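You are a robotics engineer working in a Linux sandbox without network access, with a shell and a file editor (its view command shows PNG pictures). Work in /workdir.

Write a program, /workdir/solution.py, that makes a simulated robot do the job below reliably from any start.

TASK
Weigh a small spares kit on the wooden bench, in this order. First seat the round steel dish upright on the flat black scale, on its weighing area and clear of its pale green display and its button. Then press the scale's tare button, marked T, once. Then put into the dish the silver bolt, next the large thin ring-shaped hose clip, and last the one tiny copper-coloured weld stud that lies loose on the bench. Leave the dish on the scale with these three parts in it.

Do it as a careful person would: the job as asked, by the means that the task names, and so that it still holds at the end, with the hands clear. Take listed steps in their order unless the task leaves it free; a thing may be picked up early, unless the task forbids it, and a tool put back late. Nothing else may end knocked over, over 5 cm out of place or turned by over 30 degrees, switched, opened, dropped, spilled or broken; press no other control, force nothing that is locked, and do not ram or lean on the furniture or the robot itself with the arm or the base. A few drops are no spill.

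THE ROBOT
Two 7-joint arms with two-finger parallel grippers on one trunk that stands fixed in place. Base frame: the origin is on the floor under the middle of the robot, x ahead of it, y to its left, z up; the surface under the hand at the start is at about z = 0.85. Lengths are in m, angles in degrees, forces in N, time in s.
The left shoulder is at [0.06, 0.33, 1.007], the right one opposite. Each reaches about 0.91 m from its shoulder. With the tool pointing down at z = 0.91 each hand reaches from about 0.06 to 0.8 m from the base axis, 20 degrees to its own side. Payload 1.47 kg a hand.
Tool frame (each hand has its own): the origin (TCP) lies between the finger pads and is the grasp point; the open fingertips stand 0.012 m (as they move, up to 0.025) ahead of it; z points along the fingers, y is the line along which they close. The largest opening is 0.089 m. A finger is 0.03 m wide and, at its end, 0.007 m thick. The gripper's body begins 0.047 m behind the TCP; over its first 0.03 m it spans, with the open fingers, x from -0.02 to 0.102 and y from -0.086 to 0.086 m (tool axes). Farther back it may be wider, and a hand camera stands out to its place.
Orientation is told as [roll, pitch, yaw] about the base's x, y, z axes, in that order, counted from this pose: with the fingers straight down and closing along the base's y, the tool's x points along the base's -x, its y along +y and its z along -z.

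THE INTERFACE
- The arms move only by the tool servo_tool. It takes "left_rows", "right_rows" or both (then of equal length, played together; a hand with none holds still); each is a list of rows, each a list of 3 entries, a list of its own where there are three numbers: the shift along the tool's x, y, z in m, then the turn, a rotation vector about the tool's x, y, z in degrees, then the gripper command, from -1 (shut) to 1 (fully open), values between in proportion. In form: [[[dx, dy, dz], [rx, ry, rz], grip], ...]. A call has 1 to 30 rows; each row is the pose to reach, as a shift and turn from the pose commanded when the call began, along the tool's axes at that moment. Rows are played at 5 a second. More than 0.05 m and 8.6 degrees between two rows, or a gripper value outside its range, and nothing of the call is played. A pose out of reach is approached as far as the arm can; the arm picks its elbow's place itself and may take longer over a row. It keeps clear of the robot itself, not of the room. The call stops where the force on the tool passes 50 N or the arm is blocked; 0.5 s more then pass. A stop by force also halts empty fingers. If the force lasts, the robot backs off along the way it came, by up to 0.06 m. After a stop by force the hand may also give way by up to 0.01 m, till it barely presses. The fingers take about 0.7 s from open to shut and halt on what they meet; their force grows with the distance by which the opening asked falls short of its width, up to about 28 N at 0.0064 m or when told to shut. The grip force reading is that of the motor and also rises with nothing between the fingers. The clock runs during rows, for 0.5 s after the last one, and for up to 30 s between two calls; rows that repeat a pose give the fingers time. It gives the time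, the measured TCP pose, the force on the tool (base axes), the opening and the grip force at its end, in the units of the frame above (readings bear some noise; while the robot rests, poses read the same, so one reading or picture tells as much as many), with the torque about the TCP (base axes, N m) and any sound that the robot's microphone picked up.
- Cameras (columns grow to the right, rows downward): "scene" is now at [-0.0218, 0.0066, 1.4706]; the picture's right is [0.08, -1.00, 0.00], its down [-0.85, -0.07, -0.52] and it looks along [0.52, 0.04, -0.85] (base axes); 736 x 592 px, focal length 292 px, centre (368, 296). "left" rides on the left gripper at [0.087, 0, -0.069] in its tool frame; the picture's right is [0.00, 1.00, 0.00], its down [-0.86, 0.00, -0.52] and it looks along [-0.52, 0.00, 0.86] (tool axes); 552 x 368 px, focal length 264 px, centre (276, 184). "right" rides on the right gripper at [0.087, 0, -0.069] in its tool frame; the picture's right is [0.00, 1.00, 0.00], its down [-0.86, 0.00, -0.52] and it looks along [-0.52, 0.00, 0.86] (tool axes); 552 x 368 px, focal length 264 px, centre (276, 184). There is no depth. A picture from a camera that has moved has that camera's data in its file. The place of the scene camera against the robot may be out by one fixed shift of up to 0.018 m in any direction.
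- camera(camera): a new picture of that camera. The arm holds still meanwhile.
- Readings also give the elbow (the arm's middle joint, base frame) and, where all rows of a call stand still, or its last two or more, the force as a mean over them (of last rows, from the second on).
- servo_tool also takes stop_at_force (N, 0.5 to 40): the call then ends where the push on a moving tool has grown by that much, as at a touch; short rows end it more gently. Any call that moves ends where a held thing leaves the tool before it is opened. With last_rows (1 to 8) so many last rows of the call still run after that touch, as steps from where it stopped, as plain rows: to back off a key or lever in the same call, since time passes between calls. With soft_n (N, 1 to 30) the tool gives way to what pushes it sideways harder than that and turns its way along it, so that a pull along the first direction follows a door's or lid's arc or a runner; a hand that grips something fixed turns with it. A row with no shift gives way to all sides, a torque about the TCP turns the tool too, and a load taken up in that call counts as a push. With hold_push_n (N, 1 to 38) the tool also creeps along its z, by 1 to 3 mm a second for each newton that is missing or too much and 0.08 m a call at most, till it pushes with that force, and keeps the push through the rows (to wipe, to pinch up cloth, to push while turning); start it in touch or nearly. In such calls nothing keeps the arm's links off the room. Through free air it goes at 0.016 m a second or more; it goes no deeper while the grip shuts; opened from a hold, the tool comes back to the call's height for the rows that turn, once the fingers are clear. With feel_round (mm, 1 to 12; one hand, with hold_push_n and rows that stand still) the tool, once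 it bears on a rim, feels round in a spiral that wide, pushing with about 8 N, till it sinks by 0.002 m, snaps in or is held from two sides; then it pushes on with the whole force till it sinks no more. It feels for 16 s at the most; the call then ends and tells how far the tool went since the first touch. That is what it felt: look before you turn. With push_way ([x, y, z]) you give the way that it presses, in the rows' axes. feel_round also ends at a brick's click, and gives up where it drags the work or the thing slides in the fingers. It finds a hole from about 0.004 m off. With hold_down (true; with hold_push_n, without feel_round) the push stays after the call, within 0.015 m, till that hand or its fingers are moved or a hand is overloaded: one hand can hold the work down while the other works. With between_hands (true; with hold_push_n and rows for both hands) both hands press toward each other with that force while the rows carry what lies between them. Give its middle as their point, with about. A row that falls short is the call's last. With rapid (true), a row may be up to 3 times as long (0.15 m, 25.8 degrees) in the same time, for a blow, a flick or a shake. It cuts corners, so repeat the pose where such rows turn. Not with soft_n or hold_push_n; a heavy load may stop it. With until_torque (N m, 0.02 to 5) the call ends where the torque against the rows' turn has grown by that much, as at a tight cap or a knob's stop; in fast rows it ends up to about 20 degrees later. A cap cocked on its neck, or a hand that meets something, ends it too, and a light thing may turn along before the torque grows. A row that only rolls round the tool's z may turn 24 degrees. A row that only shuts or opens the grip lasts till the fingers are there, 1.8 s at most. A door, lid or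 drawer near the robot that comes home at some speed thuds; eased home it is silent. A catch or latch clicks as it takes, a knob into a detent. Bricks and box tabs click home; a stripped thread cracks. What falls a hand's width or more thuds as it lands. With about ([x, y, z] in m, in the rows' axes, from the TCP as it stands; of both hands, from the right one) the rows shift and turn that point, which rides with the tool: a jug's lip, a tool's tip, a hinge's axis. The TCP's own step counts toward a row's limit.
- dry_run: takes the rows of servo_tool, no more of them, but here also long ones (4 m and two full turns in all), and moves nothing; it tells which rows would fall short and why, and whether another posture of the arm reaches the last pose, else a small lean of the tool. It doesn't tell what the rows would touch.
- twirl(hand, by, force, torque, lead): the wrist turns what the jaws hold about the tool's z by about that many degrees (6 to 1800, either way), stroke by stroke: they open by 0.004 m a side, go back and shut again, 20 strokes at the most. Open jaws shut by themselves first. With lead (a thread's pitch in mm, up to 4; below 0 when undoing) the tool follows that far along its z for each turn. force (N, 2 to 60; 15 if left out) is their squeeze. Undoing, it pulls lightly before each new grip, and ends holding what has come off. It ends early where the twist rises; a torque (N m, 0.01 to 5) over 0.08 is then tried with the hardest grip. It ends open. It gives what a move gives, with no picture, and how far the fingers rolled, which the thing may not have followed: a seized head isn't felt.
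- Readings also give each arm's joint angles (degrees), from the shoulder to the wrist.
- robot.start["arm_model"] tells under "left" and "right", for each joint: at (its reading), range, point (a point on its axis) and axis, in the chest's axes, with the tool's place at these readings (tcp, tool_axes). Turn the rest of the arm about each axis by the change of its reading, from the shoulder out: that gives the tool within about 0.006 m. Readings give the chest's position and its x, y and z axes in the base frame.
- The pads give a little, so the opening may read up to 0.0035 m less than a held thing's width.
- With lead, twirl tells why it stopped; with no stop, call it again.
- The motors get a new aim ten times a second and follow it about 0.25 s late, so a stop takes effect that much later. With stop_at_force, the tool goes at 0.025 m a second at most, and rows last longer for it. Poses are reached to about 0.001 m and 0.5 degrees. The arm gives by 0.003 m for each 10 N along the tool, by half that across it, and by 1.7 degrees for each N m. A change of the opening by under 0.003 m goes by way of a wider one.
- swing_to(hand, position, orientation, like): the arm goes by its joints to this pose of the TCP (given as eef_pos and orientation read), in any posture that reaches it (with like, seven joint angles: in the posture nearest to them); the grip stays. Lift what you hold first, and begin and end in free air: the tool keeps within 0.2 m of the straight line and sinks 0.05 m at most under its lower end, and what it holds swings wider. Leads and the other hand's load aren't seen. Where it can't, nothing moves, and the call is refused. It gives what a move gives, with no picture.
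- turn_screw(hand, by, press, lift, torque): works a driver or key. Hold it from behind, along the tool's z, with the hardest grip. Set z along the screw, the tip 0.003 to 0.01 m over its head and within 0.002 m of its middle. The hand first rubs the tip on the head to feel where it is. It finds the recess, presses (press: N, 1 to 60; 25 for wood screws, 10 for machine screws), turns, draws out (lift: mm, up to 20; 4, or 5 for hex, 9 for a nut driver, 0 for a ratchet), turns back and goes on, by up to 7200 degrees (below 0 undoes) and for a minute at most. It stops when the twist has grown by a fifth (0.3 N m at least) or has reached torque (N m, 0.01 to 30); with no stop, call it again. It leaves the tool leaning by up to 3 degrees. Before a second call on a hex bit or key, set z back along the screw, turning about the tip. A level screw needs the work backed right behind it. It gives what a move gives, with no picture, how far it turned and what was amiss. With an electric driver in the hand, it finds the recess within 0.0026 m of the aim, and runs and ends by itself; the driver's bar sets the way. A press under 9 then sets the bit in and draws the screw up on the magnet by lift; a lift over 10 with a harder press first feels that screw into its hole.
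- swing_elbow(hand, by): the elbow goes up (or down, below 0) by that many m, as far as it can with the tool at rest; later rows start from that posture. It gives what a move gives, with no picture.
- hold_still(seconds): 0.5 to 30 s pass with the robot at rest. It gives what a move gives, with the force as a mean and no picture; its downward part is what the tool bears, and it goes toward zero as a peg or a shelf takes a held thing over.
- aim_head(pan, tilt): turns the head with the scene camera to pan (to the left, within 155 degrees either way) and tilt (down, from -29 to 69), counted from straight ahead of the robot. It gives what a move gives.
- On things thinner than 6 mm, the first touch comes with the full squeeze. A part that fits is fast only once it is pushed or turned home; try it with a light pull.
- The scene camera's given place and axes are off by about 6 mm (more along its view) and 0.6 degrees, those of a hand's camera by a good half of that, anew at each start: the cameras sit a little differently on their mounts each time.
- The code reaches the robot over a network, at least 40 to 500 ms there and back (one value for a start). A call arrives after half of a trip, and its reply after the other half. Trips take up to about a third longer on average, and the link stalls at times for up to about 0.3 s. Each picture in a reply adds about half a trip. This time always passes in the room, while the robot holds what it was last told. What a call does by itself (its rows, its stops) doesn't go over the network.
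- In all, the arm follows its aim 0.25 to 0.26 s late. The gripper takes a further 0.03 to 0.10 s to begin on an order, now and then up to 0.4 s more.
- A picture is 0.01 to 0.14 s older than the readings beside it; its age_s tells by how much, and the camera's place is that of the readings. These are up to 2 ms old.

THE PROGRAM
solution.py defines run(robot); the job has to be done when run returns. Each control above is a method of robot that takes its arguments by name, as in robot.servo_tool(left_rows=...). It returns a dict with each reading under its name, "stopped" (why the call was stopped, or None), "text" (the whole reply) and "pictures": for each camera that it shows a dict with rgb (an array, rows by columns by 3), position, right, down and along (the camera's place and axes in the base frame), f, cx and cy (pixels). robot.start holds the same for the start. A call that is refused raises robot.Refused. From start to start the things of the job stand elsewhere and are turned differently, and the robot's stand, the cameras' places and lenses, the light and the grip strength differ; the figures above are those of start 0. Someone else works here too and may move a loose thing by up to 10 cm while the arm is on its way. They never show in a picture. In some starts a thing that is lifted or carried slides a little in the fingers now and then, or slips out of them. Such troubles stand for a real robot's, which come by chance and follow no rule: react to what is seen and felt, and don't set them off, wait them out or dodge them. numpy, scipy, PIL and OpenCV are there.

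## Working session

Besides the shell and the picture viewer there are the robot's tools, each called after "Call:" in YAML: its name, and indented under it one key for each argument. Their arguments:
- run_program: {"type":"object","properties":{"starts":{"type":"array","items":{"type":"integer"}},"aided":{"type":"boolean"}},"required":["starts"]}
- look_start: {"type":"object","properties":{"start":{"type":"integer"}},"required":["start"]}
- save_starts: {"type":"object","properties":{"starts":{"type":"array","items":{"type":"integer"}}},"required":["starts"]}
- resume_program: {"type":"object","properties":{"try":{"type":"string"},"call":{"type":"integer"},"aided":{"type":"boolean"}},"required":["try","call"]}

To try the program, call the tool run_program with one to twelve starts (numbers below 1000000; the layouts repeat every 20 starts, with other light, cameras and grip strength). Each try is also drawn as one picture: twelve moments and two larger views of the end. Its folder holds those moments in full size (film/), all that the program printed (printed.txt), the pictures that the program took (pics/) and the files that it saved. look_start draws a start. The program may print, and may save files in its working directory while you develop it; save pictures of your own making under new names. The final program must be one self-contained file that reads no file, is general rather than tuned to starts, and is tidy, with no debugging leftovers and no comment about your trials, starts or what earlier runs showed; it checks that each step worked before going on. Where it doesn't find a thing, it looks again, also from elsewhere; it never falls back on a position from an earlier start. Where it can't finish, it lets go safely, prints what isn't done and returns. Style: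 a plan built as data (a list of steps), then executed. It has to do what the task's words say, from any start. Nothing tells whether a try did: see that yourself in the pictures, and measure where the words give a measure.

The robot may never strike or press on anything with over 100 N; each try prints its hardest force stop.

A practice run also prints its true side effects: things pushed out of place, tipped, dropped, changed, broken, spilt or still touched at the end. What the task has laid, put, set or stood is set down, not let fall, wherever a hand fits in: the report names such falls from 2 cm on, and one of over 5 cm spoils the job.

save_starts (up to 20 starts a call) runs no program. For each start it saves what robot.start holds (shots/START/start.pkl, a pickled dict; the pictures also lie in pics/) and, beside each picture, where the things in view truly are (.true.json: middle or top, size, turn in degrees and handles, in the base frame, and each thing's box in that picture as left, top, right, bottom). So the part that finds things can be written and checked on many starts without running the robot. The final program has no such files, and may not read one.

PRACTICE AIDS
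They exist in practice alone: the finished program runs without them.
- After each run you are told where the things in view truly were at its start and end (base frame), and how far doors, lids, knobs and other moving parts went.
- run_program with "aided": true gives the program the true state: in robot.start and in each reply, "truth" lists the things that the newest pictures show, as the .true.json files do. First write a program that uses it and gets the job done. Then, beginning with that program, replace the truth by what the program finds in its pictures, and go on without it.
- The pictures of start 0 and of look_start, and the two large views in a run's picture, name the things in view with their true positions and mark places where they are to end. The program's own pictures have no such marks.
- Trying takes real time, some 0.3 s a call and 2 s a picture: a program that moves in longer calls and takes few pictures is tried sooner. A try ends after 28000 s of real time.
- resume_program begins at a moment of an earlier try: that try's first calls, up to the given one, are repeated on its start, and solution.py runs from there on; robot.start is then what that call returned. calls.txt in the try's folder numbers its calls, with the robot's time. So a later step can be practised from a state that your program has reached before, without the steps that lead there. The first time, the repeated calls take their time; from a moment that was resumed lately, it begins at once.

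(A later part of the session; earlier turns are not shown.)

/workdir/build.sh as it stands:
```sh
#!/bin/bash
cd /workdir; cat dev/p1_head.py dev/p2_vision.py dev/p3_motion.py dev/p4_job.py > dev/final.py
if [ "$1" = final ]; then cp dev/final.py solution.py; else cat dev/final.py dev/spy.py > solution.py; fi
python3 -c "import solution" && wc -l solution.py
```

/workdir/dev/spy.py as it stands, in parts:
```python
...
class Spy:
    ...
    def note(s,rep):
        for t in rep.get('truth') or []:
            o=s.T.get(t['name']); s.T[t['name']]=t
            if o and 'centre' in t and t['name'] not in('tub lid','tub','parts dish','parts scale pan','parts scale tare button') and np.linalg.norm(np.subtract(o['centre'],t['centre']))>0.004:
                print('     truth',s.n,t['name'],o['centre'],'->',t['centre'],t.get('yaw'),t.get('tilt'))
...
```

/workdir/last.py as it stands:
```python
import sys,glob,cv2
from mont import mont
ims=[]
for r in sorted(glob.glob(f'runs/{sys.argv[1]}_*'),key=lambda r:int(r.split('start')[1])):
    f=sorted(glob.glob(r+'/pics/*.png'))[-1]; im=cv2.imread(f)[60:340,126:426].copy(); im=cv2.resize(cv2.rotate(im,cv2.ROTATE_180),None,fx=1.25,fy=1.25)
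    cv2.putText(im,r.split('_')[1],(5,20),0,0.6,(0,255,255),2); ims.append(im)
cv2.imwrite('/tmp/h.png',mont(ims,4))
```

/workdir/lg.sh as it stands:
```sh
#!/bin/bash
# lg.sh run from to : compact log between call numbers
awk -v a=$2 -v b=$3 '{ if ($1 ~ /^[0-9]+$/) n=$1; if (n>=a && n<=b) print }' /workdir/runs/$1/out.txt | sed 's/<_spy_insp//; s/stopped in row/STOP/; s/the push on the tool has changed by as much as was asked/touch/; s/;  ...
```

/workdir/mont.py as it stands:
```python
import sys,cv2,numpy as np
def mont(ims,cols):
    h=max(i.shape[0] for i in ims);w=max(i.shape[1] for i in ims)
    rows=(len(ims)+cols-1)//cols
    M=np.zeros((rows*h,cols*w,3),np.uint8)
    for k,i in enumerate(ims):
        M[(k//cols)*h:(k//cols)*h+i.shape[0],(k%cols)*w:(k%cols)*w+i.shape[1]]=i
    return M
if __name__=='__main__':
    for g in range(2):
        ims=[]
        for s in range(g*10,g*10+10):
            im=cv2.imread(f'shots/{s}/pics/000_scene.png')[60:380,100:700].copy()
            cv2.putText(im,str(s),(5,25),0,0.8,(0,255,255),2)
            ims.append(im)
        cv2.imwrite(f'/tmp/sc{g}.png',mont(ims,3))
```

View /tmp/h.png

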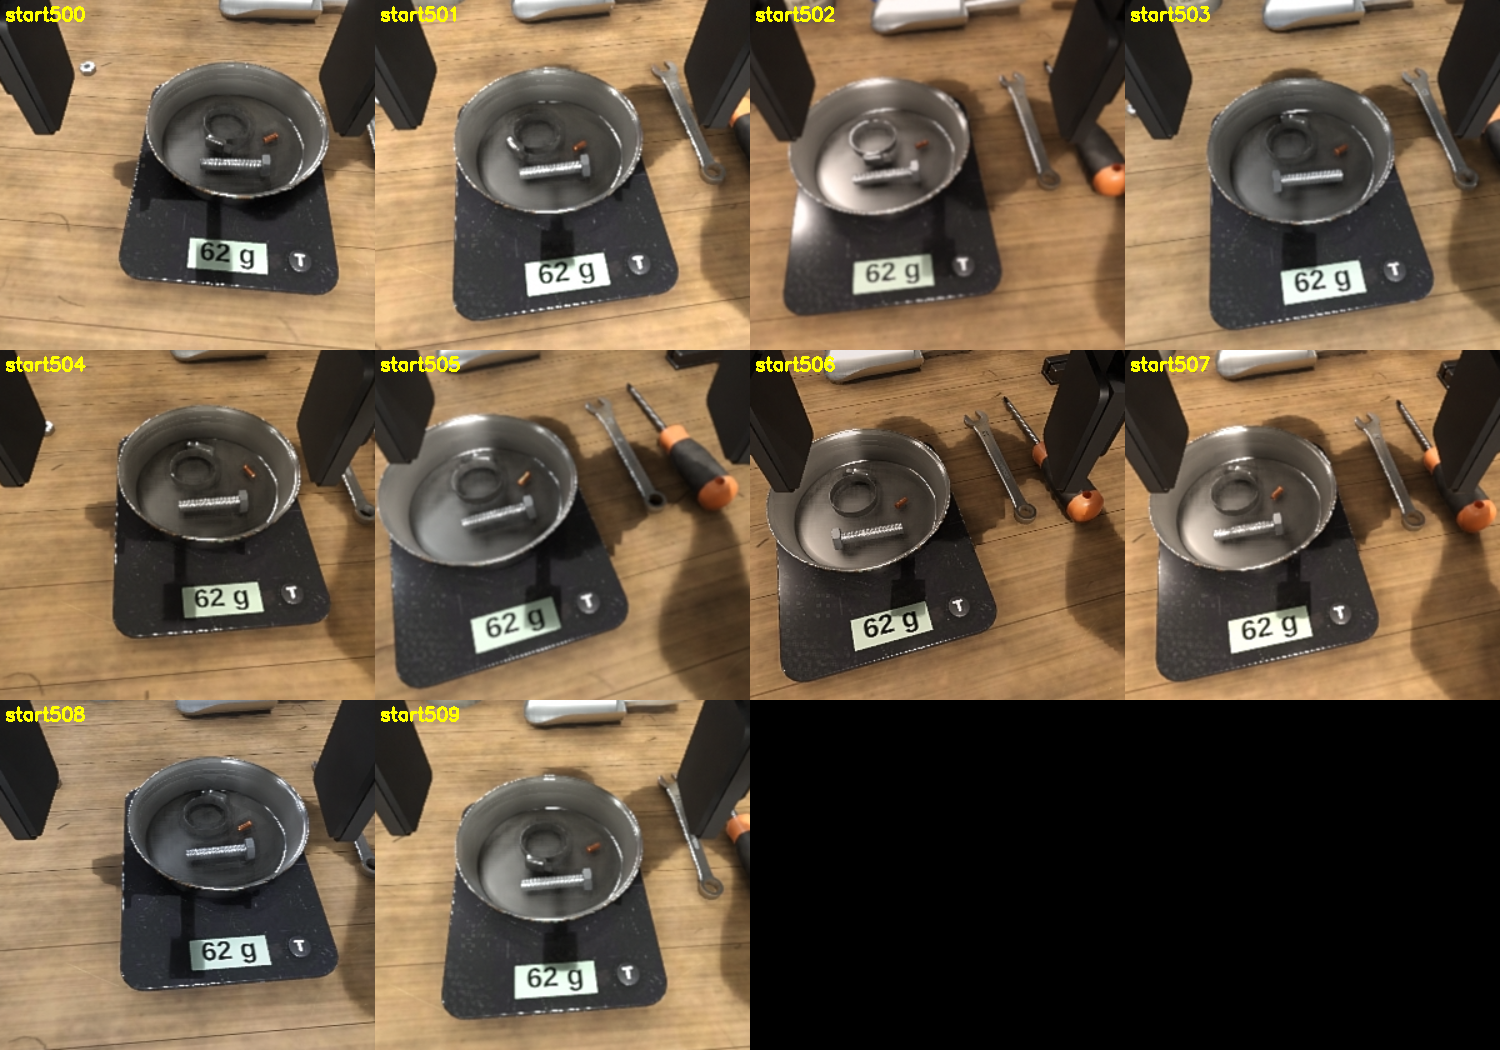

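Call:
run_program:
  starts: [510,511,512,513,514,515,516,517,518,519]

```text
start 510: the program ran to its end; ended at 317 s after 146 calls; force stops 0; side effects: none; picture: runs/027_start510/film.png
truly, at the start (base frame, m): steel parts dish middle [0.567, 0.094, 0.871], turned -96.0 degrees; parts scale pan top [0.547, -0.09, 0.868], turned -90.0 degrees; parts scale tare button middle [0.443, -0.145, 0.869], slid to -0.0 (shut 0.0, open 0.002); bolt middle [0.426, 0.234, 0.859], turned -1.0 degrees; parts dish top [0.567, 0.094, 0.864], turned -96.0 degrees; hose clip middle [0.33, -0.174, 0.856], turned -169.0 degrees; weld stud middle [0.384, 0.027, 0.853], turned -99.0 degrees; sample jug middle [0.559, 0.31, 0.922], turned -70.0 degrees; parts scale middle [0.529, -0.09, 0.859], turned -90.0 degrees; spanner middle [0.599, -0.24, 0.854], turned 0.0 degrees; cross screwdriver middle [0.599, -0.29, 0.865], turned 2.0 degrees; washer middle [0.699, 0.13, 0.851], turned -90.0 degrees
truly, at the end (base frame, m): steel parts dish middle [0.547, -0.089, 0.889], turned -98.0 degrees; parts scale pan top [0.547, -0.09, 0.868], turned -90.0 degrees; parts scale tare button middle [0.443, -0.145, 0.869], slid to -0.0 (shut 0.0, open 0.002); bolt middle [0.522, -0.083, 0.891], turned -91.0 degrees; parts dish top [0.547, -0.089, 0.882], turned -98.0 degrees; hose clip middle [0.563, -0.078, 0.888], turned -110.0 degrees; sample jug middle [0.559, 0.31, 0.922], turned -70.0 degrees; marker pen middle [0.585, -0.59, 0.859], turned -87.0 degrees; cross screwdriver middle [0.599, -0.29, 0.865], turned 2.0 degrees; spanner middle [0.599, -0.24, 0.854], turned 0.0 degrees; spare feed rail middle [0.729, -0.47, 0.861], turned -90.0 degrees
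truly, parts that move: parts scale tare button slides from 0 (shut) to 2 (open) mm: -0 at the start, -0 to -0 on the way, -0 at the end
seat the dish on the scale: the dish is not where it was seen
Done: seat the dish on the scale; the scale reads 300 g
Done: press the tare button; the scale reads 0 g
Done: put the bolt into the dish; the scale reads 42 g
Done: put the hose clip into the dish; the scale reads 60 g
Done: put the weld stud into the dish; the scale reads 62 g
Done: leave the dish on the scale; the scale reads 62 g

start 511: the program ran to its end; ended at 254 s after 133 calls; force stops 0; side effects: none; picture: runs/027_start511/film.png
truly, at the start (base frame, m): steel parts dish middle [0.56, 0.193, 0.871], turned 9.0 degrees; parts scale pan top [0.618, -0.001, 0.868], turned -90.0 degrees; parts scale tare button middle [0.514, -0.056, 0.869], slid to -0.0 (shut 0.0, open 0.002); bolt middle [0.31, 0.329, 0.859], turned -89.0 degrees; parts dish top [0.56, 0.193, 0.864], turned 9.0 degrees; hose clip middle [0.336, -0.037, 0.856], turned 5.0 degrees; weld stud middle [0.442, -0.142, 0.853], turned -169.0 degrees; parts scale middle [0.6, -0.001, 0.859], turned -90.0 degrees; sample jug middle [0.63, 0.399, 0.922], turned -70.0 degrees; cross screwdriver middle [0.67, -0.201, 0.865], turned 2.0 degrees; spanner middle [0.67, -0.151, 0.854], turned 0.0 degrees; nut middle [0.74, 0.169, 0.854], turned -80.0 degrees; washer middle [0.77, 0.219, 0.851], turned -90.0 degrees
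truly, at the end (base frame, m): steel parts dish middle [0.618, 0.0, 0.889], turned 8.0 degrees; parts scale pan top [0.618, -0.001, 0.868], turned -90.0 degrees; parts scale tare button middle [0.514, -0.056, 0.869], slid to -0.0 (shut 0.0, open 0.002); bolt middle [0.595, 0.005, 0.891], turned -91.0 degrees; parts dish top [0.618, 0.0, 0.882], turned 8.0 degrees; hose clip middle [0.639, 0.009, 0.888], turned 61.0 degrees; sample jug middle [0.63, 0.399, 0.922], turned -70.0 degrees; marker pen middle [0.535, -0.59, 0.859], turned -87.0 degrees; cross screwdriver middle [0.67, -0.201, 0.865], turned 2.0 degrees
truly, parts that move: parts scale tare button slides from 0 (shut) to 2 (open) mm: -0 at the start, -0 to -0 on the way, -0 at the end
Done: seat the dish on the scale; the scale reads 300 g
Done: press the tare button; the scale reads 0 g
Done: put the bolt into the dish; the scale reads 42 g
Done: put the hose clip into the dish; the scale reads 60 g
Done: put the weld stud into the dish; the scale reads 62 g
Done: leave the dish on the scale; the scale reads 62 g

start 512: the program ran to its end; ended at 306 s after 154 calls; force stops 0; side effects: none; picture: runs/027_start512/film.png
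truly, at the start (base frame, m): steel parts dish middle [0.635, 0.197, 0.871], turned -89.0 degrees; parts scale pan top [0.668, 0.018, 0.868], turned -90.0 degrees; parts scale tare button middle [0.564, -0.037, 0.869], slid to -0.0 (shut 0.0, open 0.002); bolt middle [0.33, 0.181, 0.859], turned -107.0 degrees; parts dish top [0.635, 0.197, 0.864], turned -89.0 degrees; hose clip middle [0.39, -0.043, 0.856], turned 112.0 degrees; weld stud middle [0.394, 0.124, 0.853], turned -142.0 degrees; parts scale middle [0.65, 0.018, 0.859], turned -90.0 degrees; cross screwdriver middle [0.72, -0.182, 0.865], turned 2.0 degrees; spanner middle [0.72, -0.132, 0.854], turned 0.0 degrees
truly, at the end (base frame, m): steel parts dish middle [0.668, 0.018, 0.889], turned -89.0 degrees; parts scale pan top [0.668, 0.018, 0.868], turned -90.0 degrees; parts scale tare button middle [0.564, -0.037, 0.869], slid to -0.0 (shut 0.0, open 0.002); bolt middle [0.638, 0.022, 0.891], turned -91.0 degrees; parts dish top [0.668, 0.018, 0.882], turned -89.0 degrees; hose clip middle [0.685, 0.027, 0.888], turned 100.0 degrees; marker pen middle [0.585, -0.54, 0.859], turned -87.0 degrees; sample jug middle [0.68, 0.418, 0.922], turned -70.0 degrees
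truly, parts that move: parts scale tare button slides from 0 (shut) to 2 (open) mm: -0 at the start, -0 to -0 on the way, -0 at the end
Done: seat the dish on the scale; the scale reads 300 g
Done: press the tare button; the scale reads 0 g
put the bolt into the dish: the bolt is not where it was seen
Done: put the bolt into the dish; the scale reads 42 g
Done: put the hose clip into the dish; the scale reads 60 g
Done: put the weld stud into the dish; the scale reads 62 g
Done: leave the dish on the scale; the scale reads 62 g

start 513: the program ran to its end; ended at 285 s after 138 calls; force stops 0; side effects: none; picture: runs/027_start513/film.png
truly, at the start (base frame, m): steel parts dish middle [0.504, 0.063, 0.871], turned -178.0 degrees; parts scale pan top [0.512, -0.14, 0.868], turned -90.0 degrees; parts scale tare button middle [0.408, -0.195, 0.869], slid to -0.0 (shut 0.0, open 0.002); bolt middle [0.306, 0.03, 0.859], turned -138.0 degrees; parts dish top [0.504, 0.063, 0.864], turned -178.0 degrees; hose clip middle [0.306, -0.186, 0.856], turned -173.0 degrees; weld stud middle [0.298, -0.437, 0.853], turned 98.0 degrees; sample jug middle [0.524, 0.26, 0.922], turned -70.0 degrees; parts scale middle [0.494, -0.14, 0.859], turned -90.0 degrees; cross screwdriver middle [0.564, -0.34, 0.865], turned 2.0 degrees; spanner middle [0.564, -0.29, 0.854], turned 0.0 degrees; nut middle [0.634, 0.03, 0.854], turned -80.0 degrees; washer middle [0.664, 0.08, 0.851], turned -90.0 degrees
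truly, at the end (base frame, m): steel parts dish middle [0.513, -0.143, 0.889], turned -178.0 degrees; parts scale pan top [0.512, -0.14, 0.868], turned -90.0 degrees; parts scale tare button middle [0.408, -0.195, 0.869], slid to -0.0 (shut 0.0, open 0.002); bolt middle [0.49, -0.139, 0.891], turned -91.0 degrees; parts dish top [0.513, -0.143, 0.882], turned -178.0 degrees; hose clip middle [0.532, -0.135, 0.888], turned -128.0 degrees; sample jug middle [0.524, 0.26, 0.922], turned -70.0 degrees; cross screwdriver middle [0.564, -0.34, 0.865], turned 2.0 degrees; marker pen middle [0.535, -0.64, 0.859], turned -87.0 degrees; spanner middle [0.564, -0.29, 0.854], turned 0.0 degrees; spare feed rail middle [0.694, -0.52, 0.861], turned -90.0 degrees; parts scale middle [0.494, -0.14, 0.859], turned -90.0 degrees; wire brush middle [0.779, -0.52, 0.87], turned -90.0 degrees
truly, parts that move: parts scale tare button slides from 0 (shut) to 2 (open) mm: -0 at the start, -0 to -0 on the way, -0 at the end; degreaser spray trigger turns from 0 (shut) to 20 (open) degrees: -0 at the start, -0 to -0 on the way, -0 at the end
Done: seat the dish on the scale; the scale reads 300 g
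Done: press the tare button; the scale reads 0 g
put the bolt into the dish: the bolt is not where it was seen
Done: put the bolt into the dish; the scale reads 42 g
Done: put the hose clip into the dish; the scale reads 60 g
Done: put the weld stud into the dish; the scale reads 62 g
Done: leave the dish on the scale; the scale reads 62 g

start 514: the program ran to its end; ended at 230 s after 125 calls; force stops 0; side effects: none; picture: runs/027_start514/film.png
truly, at the start (base frame, m): steel parts dish middle [0.502, 0.18, 0.871], turned -90.0 degrees; parts scale pan top [0.54, -0.04, 0.868], turned -90.0 degrees; parts scale tare button middle [0.436, -0.095, 0.869], slid to -0.0 (shut 0.0, open 0.002); bolt middle [0.346, 0.196, 0.859], turned 170.0 degrees; parts dish top [0.502, 0.18, 0.864], turned -90.0 degrees; hose clip middle [0.342, 0.089, 0.856], turned 111.0 degrees; weld stud middle [0.383, -0.047, 0.853], turned 116.0 degrees; sample jug middle [0.552, 0.36, 0.922], turned -70.0 degrees; parts scale middle [0.522, -0.04, 0.859], turned -90.0 degrees; nut middle [0.662, 0.13, 0.854], turned -80.0 degrees; spanner middle [0.592, -0.19, 0.854], turned 0.0 degrees; cross screwdriver middle [0.592, -0.24, 0.865], turned 2.0 degrees; washer middle [0.692, 0.18, 0.851], turned -90.0 degrees
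truly, at the end (base frame, m): steel parts dish middle [0.539, -0.04, 0.889], turned -92.0 degrees; parts scale pan top [0.54, -0.04, 0.868], turned -90.0 degrees; parts scale tare button middle [0.436, -0.095, 0.869], slid to -0.0 (shut 0.0, open 0.002); bolt middle [0.519, -0.035, 0.891], turned 86.0 degrees; parts dish top [0.539, -0.04, 0.882], turned -92.0 degrees; hose clip middle [0.545, -0.027, 0.893], turned -119.0 degrees; sample jug middle [0.552, 0.36, 0.922], turned -70.0 degrees; marker pen middle [0.585, -0.54, 0.859], turned -87.0 degrees; cross screwdriver middle [0.592, -0.24, 0.865], turned 2.0 degrees; spare feed rail middle [0.722, -0.42, 0.861], turned -90.0 degrees; spanner middle [0.592, -0.19, 0.854], turned 0.0 degrees
truly, parts that move: parts scale tare button slides from 0 (shut) to 2 (open) mm: -0 at the start, -0 to -0 on the way, -0 at the end
Done: seat the dish on the scale; the scale reads 300 g
Done: press the tare button; the scale reads 0 g
Done: put the bolt into the dish; the scale reads 42 g
Done: put the hose clip into the dish; the scale reads 60 g
Done: put the weld stud into the dish; the scale reads 62 g
Done: leave the dish on the scale; the scale reads 62 g

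start 515: the program ran to its end; ended at 317 s after 148 calls; force stops 0; side effects: none; picture: runs/027_start515/film.png
truly, at the start (base frame, m): steel parts dish middle [0.632, 0.057, 0.871], turned -166.0 degrees; parts scale pan top [0.668, -0.137, 0.868], turned -90.0 degrees; parts scale tare button middle [0.564, -0.192, 0.869], slid to -0.0 (shut 0.0, open 0.002); bolt middle [0.329, 0.168, 0.859], turned 166.0 degrees; parts dish top [0.632, 0.057, 0.864], turned -166.0 degrees; hose clip middle [0.352, -0.147, 0.856], turned 151.0 degrees; weld stud middle [0.388, -0.359, 0.853], turned -44.0 degrees; parts scale middle [0.65, -0.137, 0.859], turned -90.0 degrees; cross screwdriver middle [0.72, -0.337, 0.865], turned 2.0 degrees; spanner middle [0.72, -0.287, 0.854], turned 0.0 degrees; sample jug middle [0.68, 0.263, 0.922], turned -70.0 degrees
truly, at the end (base frame, m): steel parts dish middle [0.667, -0.137, 0.889], turned -157.0 degrees; parts scale pan top [0.668, -0.137, 0.868], turned -90.0 degrees; bolt middle [0.641, -0.138, 0.891], turned 81.0 degrees; parts dish top [0.667, -0.137, 0.882], turned -157.0 degrees; hose clip middle [0.681, -0.123, 0.888], turned -118.0 degrees; marker pen middle [0.585, -0.59, 0.859], turned -87.0 degrees; sample jug middle [0.68, 0.263, 0.922], turned -70.0 degrees; cross screwdriver middle [0.72, -0.337, 0.865], turned 2.0 degrees; spanner middle [0.72, -0.287, 0.854], turned 0.0 degrees
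truly, parts that move: parts scale tare button slides from 0 (shut) to 2 (open) mm: -0 at the start, -0 to -0 on the way, -0 at the end; degreaser spray trigger turns from 0 (shut) to 20 (open) degrees: -0 at the start, -0 to -0 on the way, -0 at the end
seat the dish on the scale: the dish is not where it was seen
Done: seat the dish on the scale; the scale reads 300 g
Done: press the tare button; the scale reads 0 g
Done: put the bolt into the dish; the scale reads 42 g
Done: put the hose clip into the dish; the scale reads 60 g
Done: put the weld stud into the dish; the scale reads 62 g
Done: leave the dish on the scale; the scale reads 62 g

start 516: the program ran to its end; ended at 392 s after 186 calls; force stops 0; side effects: none; picture: runs/027_start516/film.png
truly, at the start (base frame, m): steel parts dish middle [0.6, 0.13, 0.871], turned -90.0 degrees; parts scale pan top [0.638, -0.09, 0.868], turned -90.0 degrees; parts scale tare button middle [0.534, -0.145, 0.869], slid to -0.0 (shut 0.0, open 0.002); bolt middle [0.432, 0.071, 0.859], turned -91.0 degrees; parts dish top [0.6, 0.13, 0.864], turned -90.0 degrees; hose clip middle [0.367, 0.04, 0.856], turned -53.0 degrees; weld stud middle [0.323, -0.341, 0.853], turned -101.0 degrees; sample jug middle [0.65, 0.31, 0.922], turned -70.0 degrees; parts scale middle [0.62, -0.09, 0.859], turned -90.0 degrees; nut middle [0.76, 0.08, 0.854], turned -80.0 degrees; washer middle [0.79, 0.13, 0.851], turned -90.0 degrees
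truly, at the end (base frame, m): steel parts dish middle [0.639, -0.097, 0.889], turned -56.0 degrees; parts scale pan top [0.639, -0.096, 0.868], turned -92.0 degrees; parts scale tare button middle [0.533, -0.147, 0.869], slid to -0.0 (shut 0.0, open 0.002); bolt middle [0.612, -0.098, 0.891], turned -92.0 degrees; parts dish top [0.639, -0.097, 0.882], turned -56.0 degrees; hose clip middle [0.646, -0.085, 0.888], turned 54.0 degrees; sample jug middle [0.65, 0.31, 0.922], turned -70.0 degrees; marker pen middle [0.585, -0.59, 0.859], turned -87.0 degrees; cross screwdriver middle [0.69, -0.29, 0.865], turned 2.0 degrees; spanner middle [0.69, -0.24, 0.854], turned 0.0 degrees
truly, parts that move: parts scale tare button slides from 0 (shut) to 2 (open) mm: -0 at the start, -0 to -0 on the way, -0 at the end; degreaser spray trigger turns from 0 (shut) to 20 (open) degrees: -0 at the start, -0 to -0 on the way, -0 at the end
seat the dish on the scale: the dish is not where it was seen
Done: seat the dish on the scale; the scale reads 300 g
Done: press the tare button; the scale reads 0 g
Done: put the bolt into the dish; the scale reads 42 g
put the hose clip into the dish: it slipped out of the fingers
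Done: put the hose clip into the dish; the scale reads 60 g
Done: put the weld stud into the dish; the scale reads 62 g
Done: leave the dish on the scale; the scale reads 62 g

start 517: the program ran to its end; ended at 260 s after 131 calls; force stops 0; side effects: none; picture: runs/027_start517/film.png
truly, at the start (base frame, m): steel parts dish middle [0.498, 0.161, 0.871], turned 171.0 degrees; parts scale pan top [0.601, -0.04, 0.868], turned -90.0 degrees; parts scale tare button middle [0.497, -0.095, 0.869], slid to -0.0 (shut 0.0, open 0.002); bolt middle [0.344, 0.163, 0.859], turned 54.0 degrees; parts dish top [0.498, 0.161, 0.864], turned 171.0 degrees; hose clip middle [0.384, -0.201, 0.856], turned 149.0 degrees; weld stud middle [0.352, -0.12, 0.853], turned 147.0 degrees; parts scale middle [0.583, -0.04, 0.859], turned -90.0 degrees; sample jug middle [0.613, 0.36, 0.922], turned -70.0 degrees; cross screwdriver middle [0.653, -0.24, 0.865], turned 2.0 degrees; spanner middle [0.653, -0.19, 0.854], turned 0.0 degrees; nut middle [0.723, 0.13, 0.854], turned -80.0 degrees
truly, at the end (base frame, m): steel parts dish middle [0.604, -0.041, 0.889], turned 171.0 degrees; parts scale pan top [0.601, -0.04, 0.868], turned -90.0 degrees; parts scale tare button middle [0.497, -0.095, 0.869], slid to -0.0 (shut 0.0, open 0.002); bolt middle [0.575, -0.044, 0.891], turned 89.0 degrees; parts dish top [0.604, -0.041, 0.882], turned 171.0 degrees; hose clip middle [0.614, -0.03, 0.888], turned -111.0 degrees; sample jug middle [0.613, 0.36, 0.922], turned -70.0 degrees; marker pen middle [0.585, -0.54, 0.859], turned -87.0 degrees; cross screwdriver middle [0.653, -0.24, 0.865], turned 2.0 degrees; spanner middle [0.653, -0.19, 0.854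], turned 0.0 degrees; spare feed rail middle [0.783, -0.42, 0.861], turned -90.0 degrees
truly, parts that move: parts scale tare button slides from 0 (shut) to 2 (open) mm: -0 at the start, -0 to -0 on the way, -0 at the end; degreaser spray trigger turns from 0 (shut) to 20 (open) degrees: -0 at the start, -0 to -0 on the way, -0 at the end
Done: seat the dish on the scale; the scale reads 300 g
Done: press the tare button; the scale reads 0 g
Done: put the bolt into the dish; the scale reads 42 g
Done: put the hose clip into the dish; the scale reads 60 g
Done: put the weld stud into the dish; the scale reads 62 g
Done: leave the dish on the scale; the scale reads 62 g

start 518: the program ran to its end; ended at 266 s after 141 calls; force stops 0; side effects: none; picture: runs/027_start518/film.png
truly, at the start (base frame, m): steel parts dish middle [0.369, 0.171, 0.871], turned -107.0 degrees; parts scale pan top [0.602, -0.09, 0.868], turned -90.0 degrees; parts scale tare button middle [0.498, -0.145, 0.869], slid to -0.0 (shut 0.0, open 0.002); bolt middle [0.387, 0.027, 0.859], turned 169.0 degrees; parts dish top [0.369, 0.171, 0.864], turned -107.0 degrees; hose clip middle [0.43, -0.076, 0.856], turned -1.0 degrees; weld stud middle [0.447, -0.158, 0.853], turned -136.0 degrees; parts scale middle [0.584, -0.09, 0.859], turned -90.0 degrees; cross screwdriver middle [0.654, -0.29, 0.865], turned 2.0 degrees; spanner middle [0.654, -0.24, 0.854], turned 0.0 degrees; sample jug middle [0.614, 0.31, 0.922], turned -70.0 degrees
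truly, at the end (base frame, m): steel parts dish middle [0.603, -0.089, 0.889], turned -107.0 degrees; parts scale pan top [0.602, -0.09, 0.868], turned -90.0 degrees; parts scale tare button middle [0.498, -0.145, 0.869], slid to -0.0 (shut 0.0, open 0.002); bolt middle [0.569, -0.079, 0.891], turned 82.0 degrees; parts dish top [0.603, -0.089, 0.882], turned -107.0 degrees; hose clip middle [0.622, -0.083, 0.888], turned 63.0 degrees; weld stud middle [0.602, -0.114, 0.885], turned -59.0 degrees; sample jug middle [0.614, 0.31, 0.922], turned -70.0 degrees; marker pen middle [0.585, -0.59, 0.859], turned -87.0 degrees; cross screwdriver middle [0.654, -0.29, 0.865], turned 2.0 degrees; spanner middle [0.654, -0.24, 0.854], turned 0.0 degrees
truly, parts that move: parts scale tare button slides from 0 (shut) to 2 (open) mm: -0 at the start, -0 to -0 on the way, -0 at the end
Done: seat the dish on the scale; the scale reads 300 g
Done: press the tare button; the scale reads 0 g
put the bolt into the dish: it slipped out of the fingers
put the bolt into the dish: it slipped out of the fingers
Done: put the bolt into the dish; the scale reads 42 g
Done: put the hose clip into the dish; the scale reads 60 g
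Done: put the weld stud into the dish; the scale reads 62 g
Done: leave the dish on the scale; the scale reads 62 g

start 519: the program ran to its end; ended at 268 s after 135 calls; force stops 0; side effects: none; picture: runs/027_start519/film.png
truly, at the start (base frame, m): steel parts dish middle [0.61, 0.155, 0.871], turned -79.0 degrees; parts scale pan top [0.601, -0.04, 0.868], turned -90.0 degrees; parts scale tare button middle [0.497, -0.095, 0.869], slid to -0.0 (shut 0.0, open 0.002); bolt middle [0.405, 0.137, 0.859], turned 113.0 degrees; parts dish top [0.61, 0.155, 0.864], turned -79.0 degrees; hose clip middle [0.363, -0.127, 0.856], turned 102.0 degrees; weld stud middle [0.348, -0.178, 0.853], turned 43.0 degrees; parts scale middle [0.583, -0.04, 0.859], turned -90.0 degrees; sample jug middle [0.613, 0.36, 0.922], turned -70.0 degrees; cross screwdriver middle [0.653, -0.24, 0.865], turned 2.0 degrees; spanner middle [0.653, -0.19, 0.854], turned 0.0 degrees
truly, at the end (base frame, m): steel parts dish middle [0.603, -0.04, 0.889], turned -79.0 degrees; parts scale pan top [0.601, -0.04, 0.868], turned -90.0 degrees; parts scale tare button middle [0.497, -0.095, 0.869], slid to -0.0 (shut 0.0, open 0.002); bolt middle [0.575, -0.043, 0.891], turned 89.0 degrees; parts dish top [0.603, -0.04, 0.882], turned -79.0 degrees; hose clip middle [0.617, -0.029, 0.888], turned -118.0 degrees; sample jug middle [0.613, 0.36, 0.922], turned -70.0 degrees; marker pen middle [0.585, -0.54, 0.859], turned -87.0 degrees; cross screwdriver middle [0.653, -0.24, 0.865], turned 2.0 degrees; spanner middle [0.653, -0.19, 0.854], turned 0.0 degrees; spare feed rail middle [0.783, -0.42, 0.861], turned -90.0 degrees
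truly, parts that move: parts scale tare button slides from 0 (shut) to 2 (open) mm: -0 at the start, -0 to -0 on the way, -0 at the end
Done: seat the dish on the scale; the scale reads 300 g
Done: press the tare button; the scale reads 0 g
Done: put the bolt into the dish; the scale reads 42 g
Done: put the hose clip into the dish; the scale reads 60 g
Done: put the weld stud into the dish; the scale reads 62 g
Done: leave the dish on the scale; the scale reads 62 g
```

```bash
cd /workdir; for r in runs/02[45]_*; do echo -n "${r: -3}:$(grep -c press_tare $r/out.txt)/$(grep -ci click $r/out.txt) "; done; echo; grep -i click runs/025_start212/out.txt | cut -c1-420
```

```text
200:4/1 201:4/1 202:4/1 203:4/1 204:4/1 205:4/1 206:4/1 207:4/1 208:4/1 209:4/1 210:4/1 211:4/1 212:4/1 213:4/1 214:4/1 215:4/1 216:4/1 217:4/1 218:4/1 219:4/1 222:4/1 225:4/1 228:4/1 231:4/1 
51 100.2 left press_tare [0.5635, -0.0359, 0.922] [0, 0, -1] w 0.0001 gf 20.7 F [0.6, -0.3, 1.1] [20, 34, 23, 80, -13, 69, -137] a touch in row 10; it went on from row 11 heard: click
```

```bash
cd /workdir; python3 last.py 027; ls runs/027_start516 runs/027_start516/pics | grep -v json | tr '\n' ' '; cat show.py
```

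```text
runs/027_start516: calls.txt film film.png pics printed.txt solution.py  runs/027_start516/pics: 000_left.png 000_right.png 000_scene.png 007_left.png 010_left.png 012_left.png 017_right.png 020_right.png 022_right.png 025_right.png 030_left.png 033_left.png 035_left.png 038_left.png 040_left.png 046_left.png 052_right.png 057_left.png 060_left.png 065_left.png 080_right.png 083_right.png 085_right.png 090_right.png 102_right.png 109_right.png 114_left.png 118_right.png 121_right.png 126_right.png 139_right.png 144_left.png 148_right.png 151_right.png 157_right.png 167_right.png 169_right.png 171_right.png 190_right.png 194_left.png 199_right.png 201_right.png 206_right.png 219_right.png import sys,pickle,cv2,numpy as np,glob
from mont import mont
def load(run):
    log=pickle.load(open(f'{run}/log.pkl','rb'))
    fs=sorted(f for f in glob.glob(f'{run}/pics/*.png') if '/000_' not in f)
    assert len(fs)==len(log),(run,len(fs),len(log))
    for e,f in zip(log,fs):
        assert f.endswith(e['cam']+'.png'); e['file']=f
    return log
if __name__=='__main__':
    run=sys.argv[1]; a,b=int(sys.argv[2]),int(sys.argv[3]); cols=int(sys.argv[4]) if len(sys.argv)>4 else 3
    ims=[]
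    for e in load(run)[a:b]:
        im=cv2.imread(e['file'])
        if e['cam']=='scene': im=im[60:428,92:644].copy()
        cv2.putText(im,f"{e['n']} {e['cam']} {e['tag']}",(5,20),0,0.6,(0,255,255),2); ims.append(im)
    cv2.imwrite('/tmp/h.png',mont(ims,cols))
```

View /tmp/h.png

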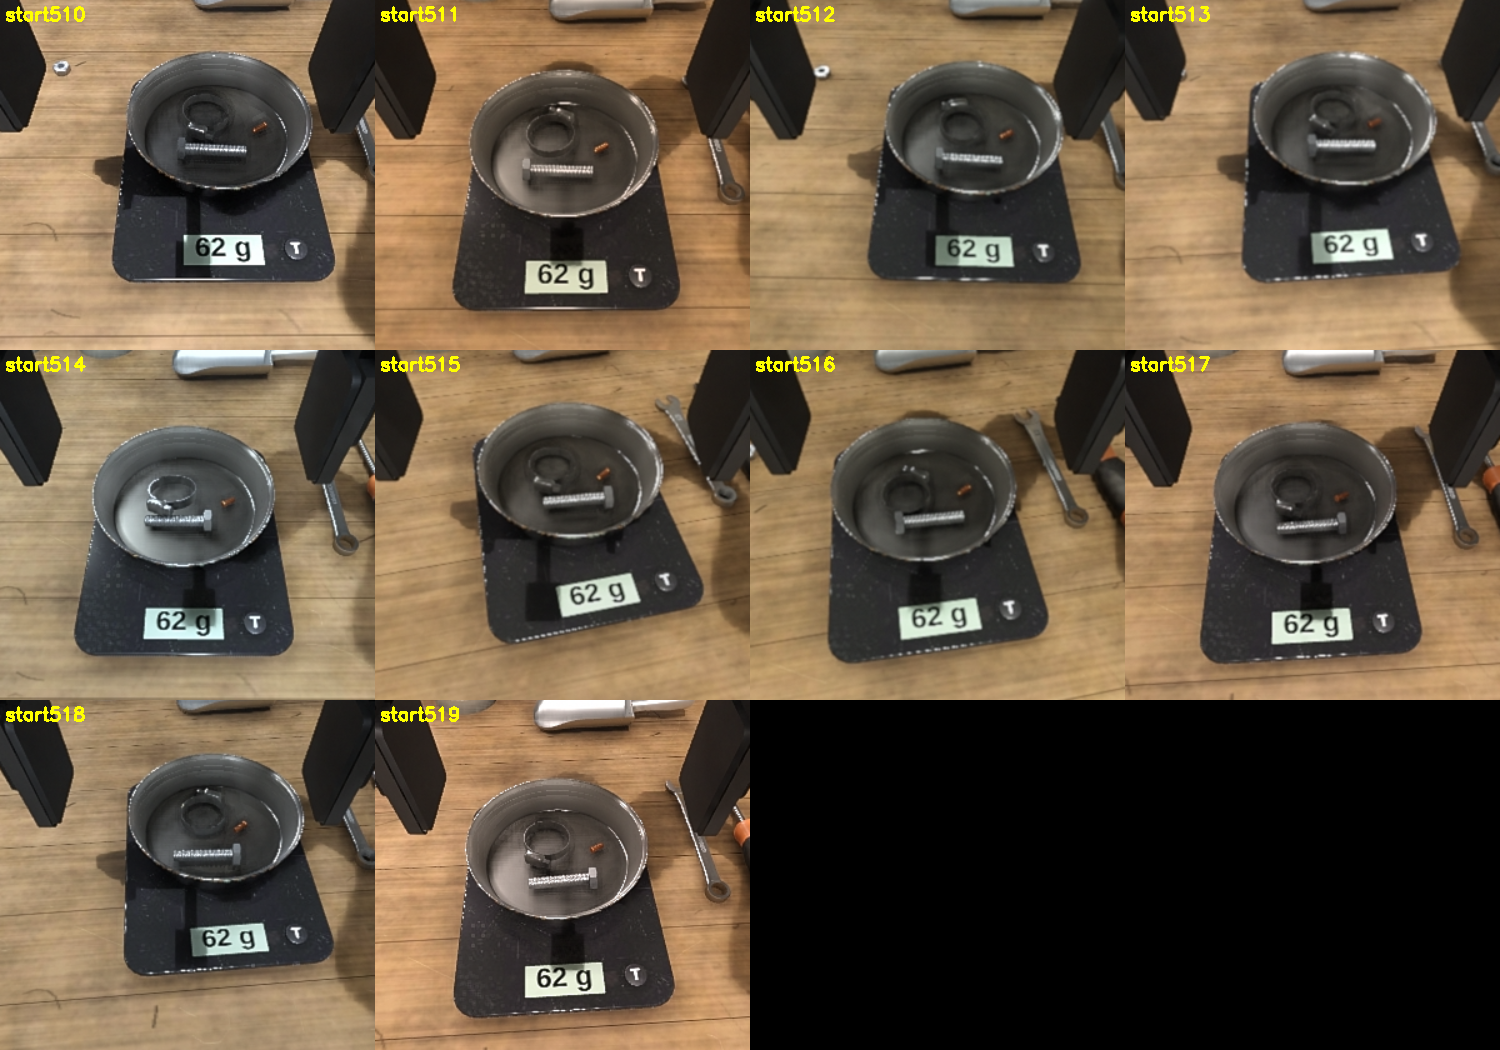

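View /workdir/runs/027_start516/film.png

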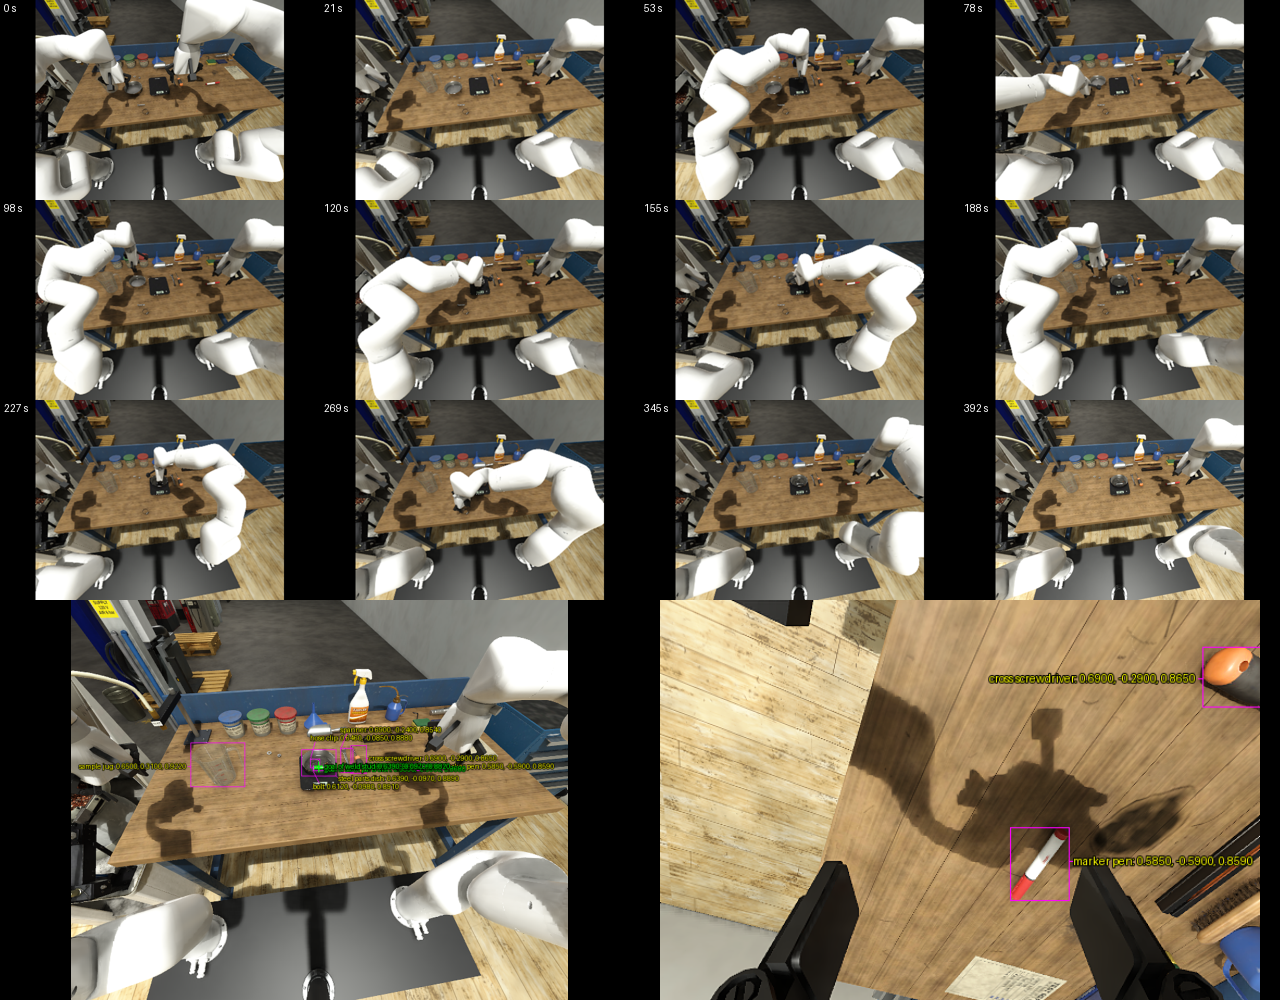

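```bash
cd /workdir; python3 - <<'E'
import cv2,json,numpy as np,sys
from mont import mont
import solution as S
ims=[]
for n in ['057_left','060_left','065_left','080_right','083_right','102_right']:
    im=cv2.imread(f'runs/027_start516/pics/{n}.png'); im=cv2.rotate(im,cv2.ROTATE_180); cv2.putText(im,n,(5,20),0,0.6,(0,255,255),2); ims.append(im)
cv2.imwrite('/tmp/h.png',mont(ims,3))
E
sed -n '62,82p' runs/027_start516/calls.txt | tr '\n' ';'
```

```text
62 131.3 s servo_tool;63 131.5 s camera;64 134.5 s servo_tool;65 134.7 s camera;66 137.4 s servo_tool;67 137.6 s camera;68 138.1 s dry_run;69 139.5 s servo_tool;70 145.8 s servo_tool;71 146.0 s camera;72 147.0 s servo_tool;73 150.5 s servo_tool;74 152.5 s servo_tool;75 154.6 s servo_tool;76 155.8 s servo_tool;77 158.7 s servo_tool;78 159.8 s servo_tool;79 161.1 s servo_tool;80 164.1 s servo_tool;81 164.3 s camera;82 167.3 s servo_tool;
```

View /tmp/h.png

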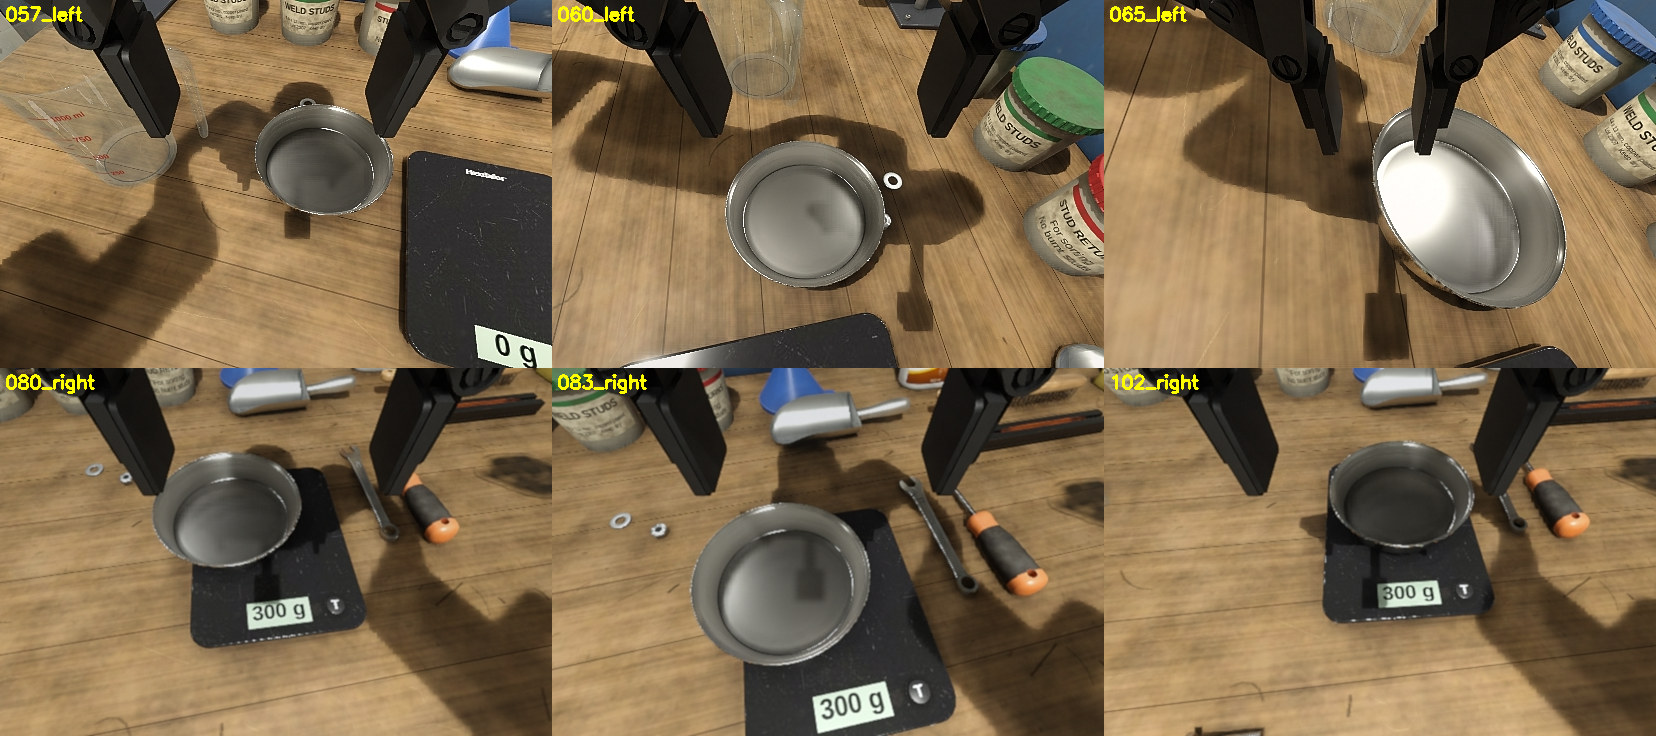

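```bash
cd /workdir; cp solution.py dev/final_tested.py; ./build.sh; sed -i "s/t\['name'\] not in('tub lid','tub','parts dish','parts scale pan','parts scale tare button') and np.linalg.norm(np.subtract(o\['centre'\],t\['centre'\]))>0.004/t['name'] not in('tub lid','tub','parts dish','parts scale pan','parts scale tare button') and np.linalg.norm(np.subtract(o['centre'],t['centre']))>0.0015/" solution.py; grep -c "0.0015:" solution.py
```

```text
1177 solution.py
1
```

Call:
run_program:
  starts: [516]
  aided: true

```text
start 516: the program ran to its end; ended at 335 s after 155 calls; force stops 0; side effects: none; picture: runs/028_start516/film.png
truly, at the start (base frame, m): steel parts dish middle [0.6, 0.13, 0.871], turned -90.0 degrees; parts scale pan top [0.638, -0.09, 0.868], turned -90.0 degrees; parts scale tare button middle [0.534, -0.145, 0.869], slid to -0.0 (shut 0.0, open 0.002); bolt middle [0.432, 0.071, 0.859], turned -91.0 degrees; parts dish top [0.6, 0.13, 0.864], turned -90.0 degrees; hose clip middle [0.367, 0.04, 0.856], turned -53.0 degrees; weld stud middle [0.323, -0.341, 0.853], turned -101.0 degrees; sample jug middle [0.65, 0.31, 0.922], turned -70.0 degrees; parts scale middle [0.62, -0.09, 0.859], turned -90.0 degrees; nut middle [0.76, 0.08, 0.854], turned -80.0 degrees; washer middle [0.79, 0.13, 0.851], turned -90.0 degrees
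truly, at the end (base frame, m): steel parts dish middle [0.641, -0.087, 0.889], turned -90.0 degrees; parts scale pan top [0.638, -0.09, 0.868], turned -90.0 degrees; parts scale tare button middle [0.534, -0.145, 0.869], slid to -0.0 (shut 0.0, open 0.002); bolt middle [0.618, -0.085, 0.891], turned -91.0 degrees; parts dish top [0.641, -0.087, 0.882], turned -90.0 degrees; hose clip middle [0.666, -0.083, 0.888], turned 50.0 degrees; sample jug middle [0.65, 0.31, 0.922], turned -70.0 degrees; marker pen middle [0.585, -0.59, 0.859], turned -87.0 degrees; cross screwdriver middle [0.69, -0.29, 0.865], turned 2.0 degrees; spanner middle [0.69, -0.24, 0.854], turned 0.0 degrees
truly, parts that move: parts scale tare button slides from 0 (shut) to 2 (open) mm: -0 at the start, -0 to -0 on the way, -0 at the end; degreaser spray trigger turns from 0 (shut) to 20 (open) degrees: -0 at the start, -0 to -0 on the way, -0 at the end
ose clip into the dish:the hose clip is not where it was seen ['leave the dish on the scale; the scale reads 62 g'] 37
```

```bash
cd /workdir; cp dev/final_tested.py solution.py; cmp solution.py runs/027_start516/solution.py && echo restored; ./lg.sh 028_start516 48 64 210 | grep -v "find "
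```

```text
restored
48 pic 13 right look_from<look_at<inspect_scale
     SCALE [ 0.534  -0.0911] -0.9 300 g offset 0.0047 0.68
Done: seat the dish on the scale; the scale reads 300 g
49 101.4 right move<travel<press_tare [0.532, -0.147, 1.0404] [0, 0, -14] w 0.0 gf 12.7 F [0.2, -0.2, 0.2] [34, 5, -13, 99, 1, 76, -146]
50 102.7 right move<press_tare [0.5356, -0.1458, 0.9553] [0, 0, -14] w 0.0 gf 11.9 F [-0.5, -1.1, -0.4] [33, 8, -12, 109, 2, 63, -146]
51 106.8 right feel<descend<press_tare [0.5314, -0.1481, 0.9068] [0, 0, -14] w 0.0 gf 12.4 F [-0.1, 0.5, 0.0] [32, 10, -12, 115, 2, 55, -147]
52 110.4 right press_tare [0.5304, -0.1471, 0.9204] [0, 0, -14] w 0.0 gf 12.3 F [1.2, -0.6, 0.3] [32, 9, -11, 114, 3, 57, -147] a touch in row 10; it went on from row 11 heard: click
53 112.3 right move<travel<look_from [0.5468, -0.0858, 1.0442] [0, 0, -10] w 0.0889 gf 0.1 F [0.5, -0.3, 0.5] [33, 13, -8, 88, 2, 79, -145]
54 pic 14 right look_from<look_at<inspect_scale
     SCALE [ 0.5338 -0.0921] 0.2 0 g offset 0.0069 0.81
Done: press the tare button; the scale reads 0 g
55 117.4 right move<travel<park:bolt [0.3963, -0.4498, 1.094] [0, 0, -65] w 0.0889 gf 0.1 F [0.2, 0.4, 0.1] [14, -26, -26, 118, -11, 86, -124]
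56 118.7 right raise_elbow<park<use:bolt [0.3967, -0.4502, 1.0935] [0, 0, -65] w 0.0889 gf 0.1 F [-0.5, 0.1, 0.5] [-4, -24, -12, 119, -5, 85, -130] right hand out of reach, approached as far as the arm can: row
57 122.0 left move<travel<look_from:bolt [0.606, 0.0539, 1.0451] [0, 0, 9] w 0.0888 gf 0.1 F [0.8, 1.1, 0.6] [26, 29, 2, 64, -1, 86, -143]
58 pic 15 left look_from<look_at<add_part:bolt
59 125.5 left move<travel<park:bolt [0.3951, 0.4508, 1.0897] [0, 0, 64] w 0.0888 gf 0.1 F [0.4, -1.2, 0.9] [2, -25, -17, 120, -7, 84, -128]
60 126.5 left raise_elbow<park<use:bolt [0.395, 0.4512, 1.0898] [0, 0, 64] w 0.0888 gf 0.0 F [-0.6, 0.1, 0.0] [2, -25, -17, 120, -7, 84, -128] left hand out of reach, approached as far as the arm can: row 1
61 129.8 right move<travel<look_from:bolt [0.6107, -0.2318, 1.0444] [0, 0, -26] w 0.0889 gf 0.1 F [-0.2, 0.1, -0.5] [10, 16, 0, 84, 0, 80, -144]
62 pic 16 right look_from<look_at<add_part:bolt
63 133.6 right move<travel<look_from:bolt [0.4099, 0.059, 1.0446] [0, 0, 12] w 0.0889 gf 0.0 F [0.1, -0.4, -1.7] [30, 9, 20, 93, -3, 78, -142]
64 pic 17 right look_from<look_at<close_looks:bolt
     PLAN 2 right [ 4.320e-01  6.800e-02  8.500e-01 -9.221e+01  0.000e+00  0.000e+00] 0.01 0.034 cpu 0.2
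```

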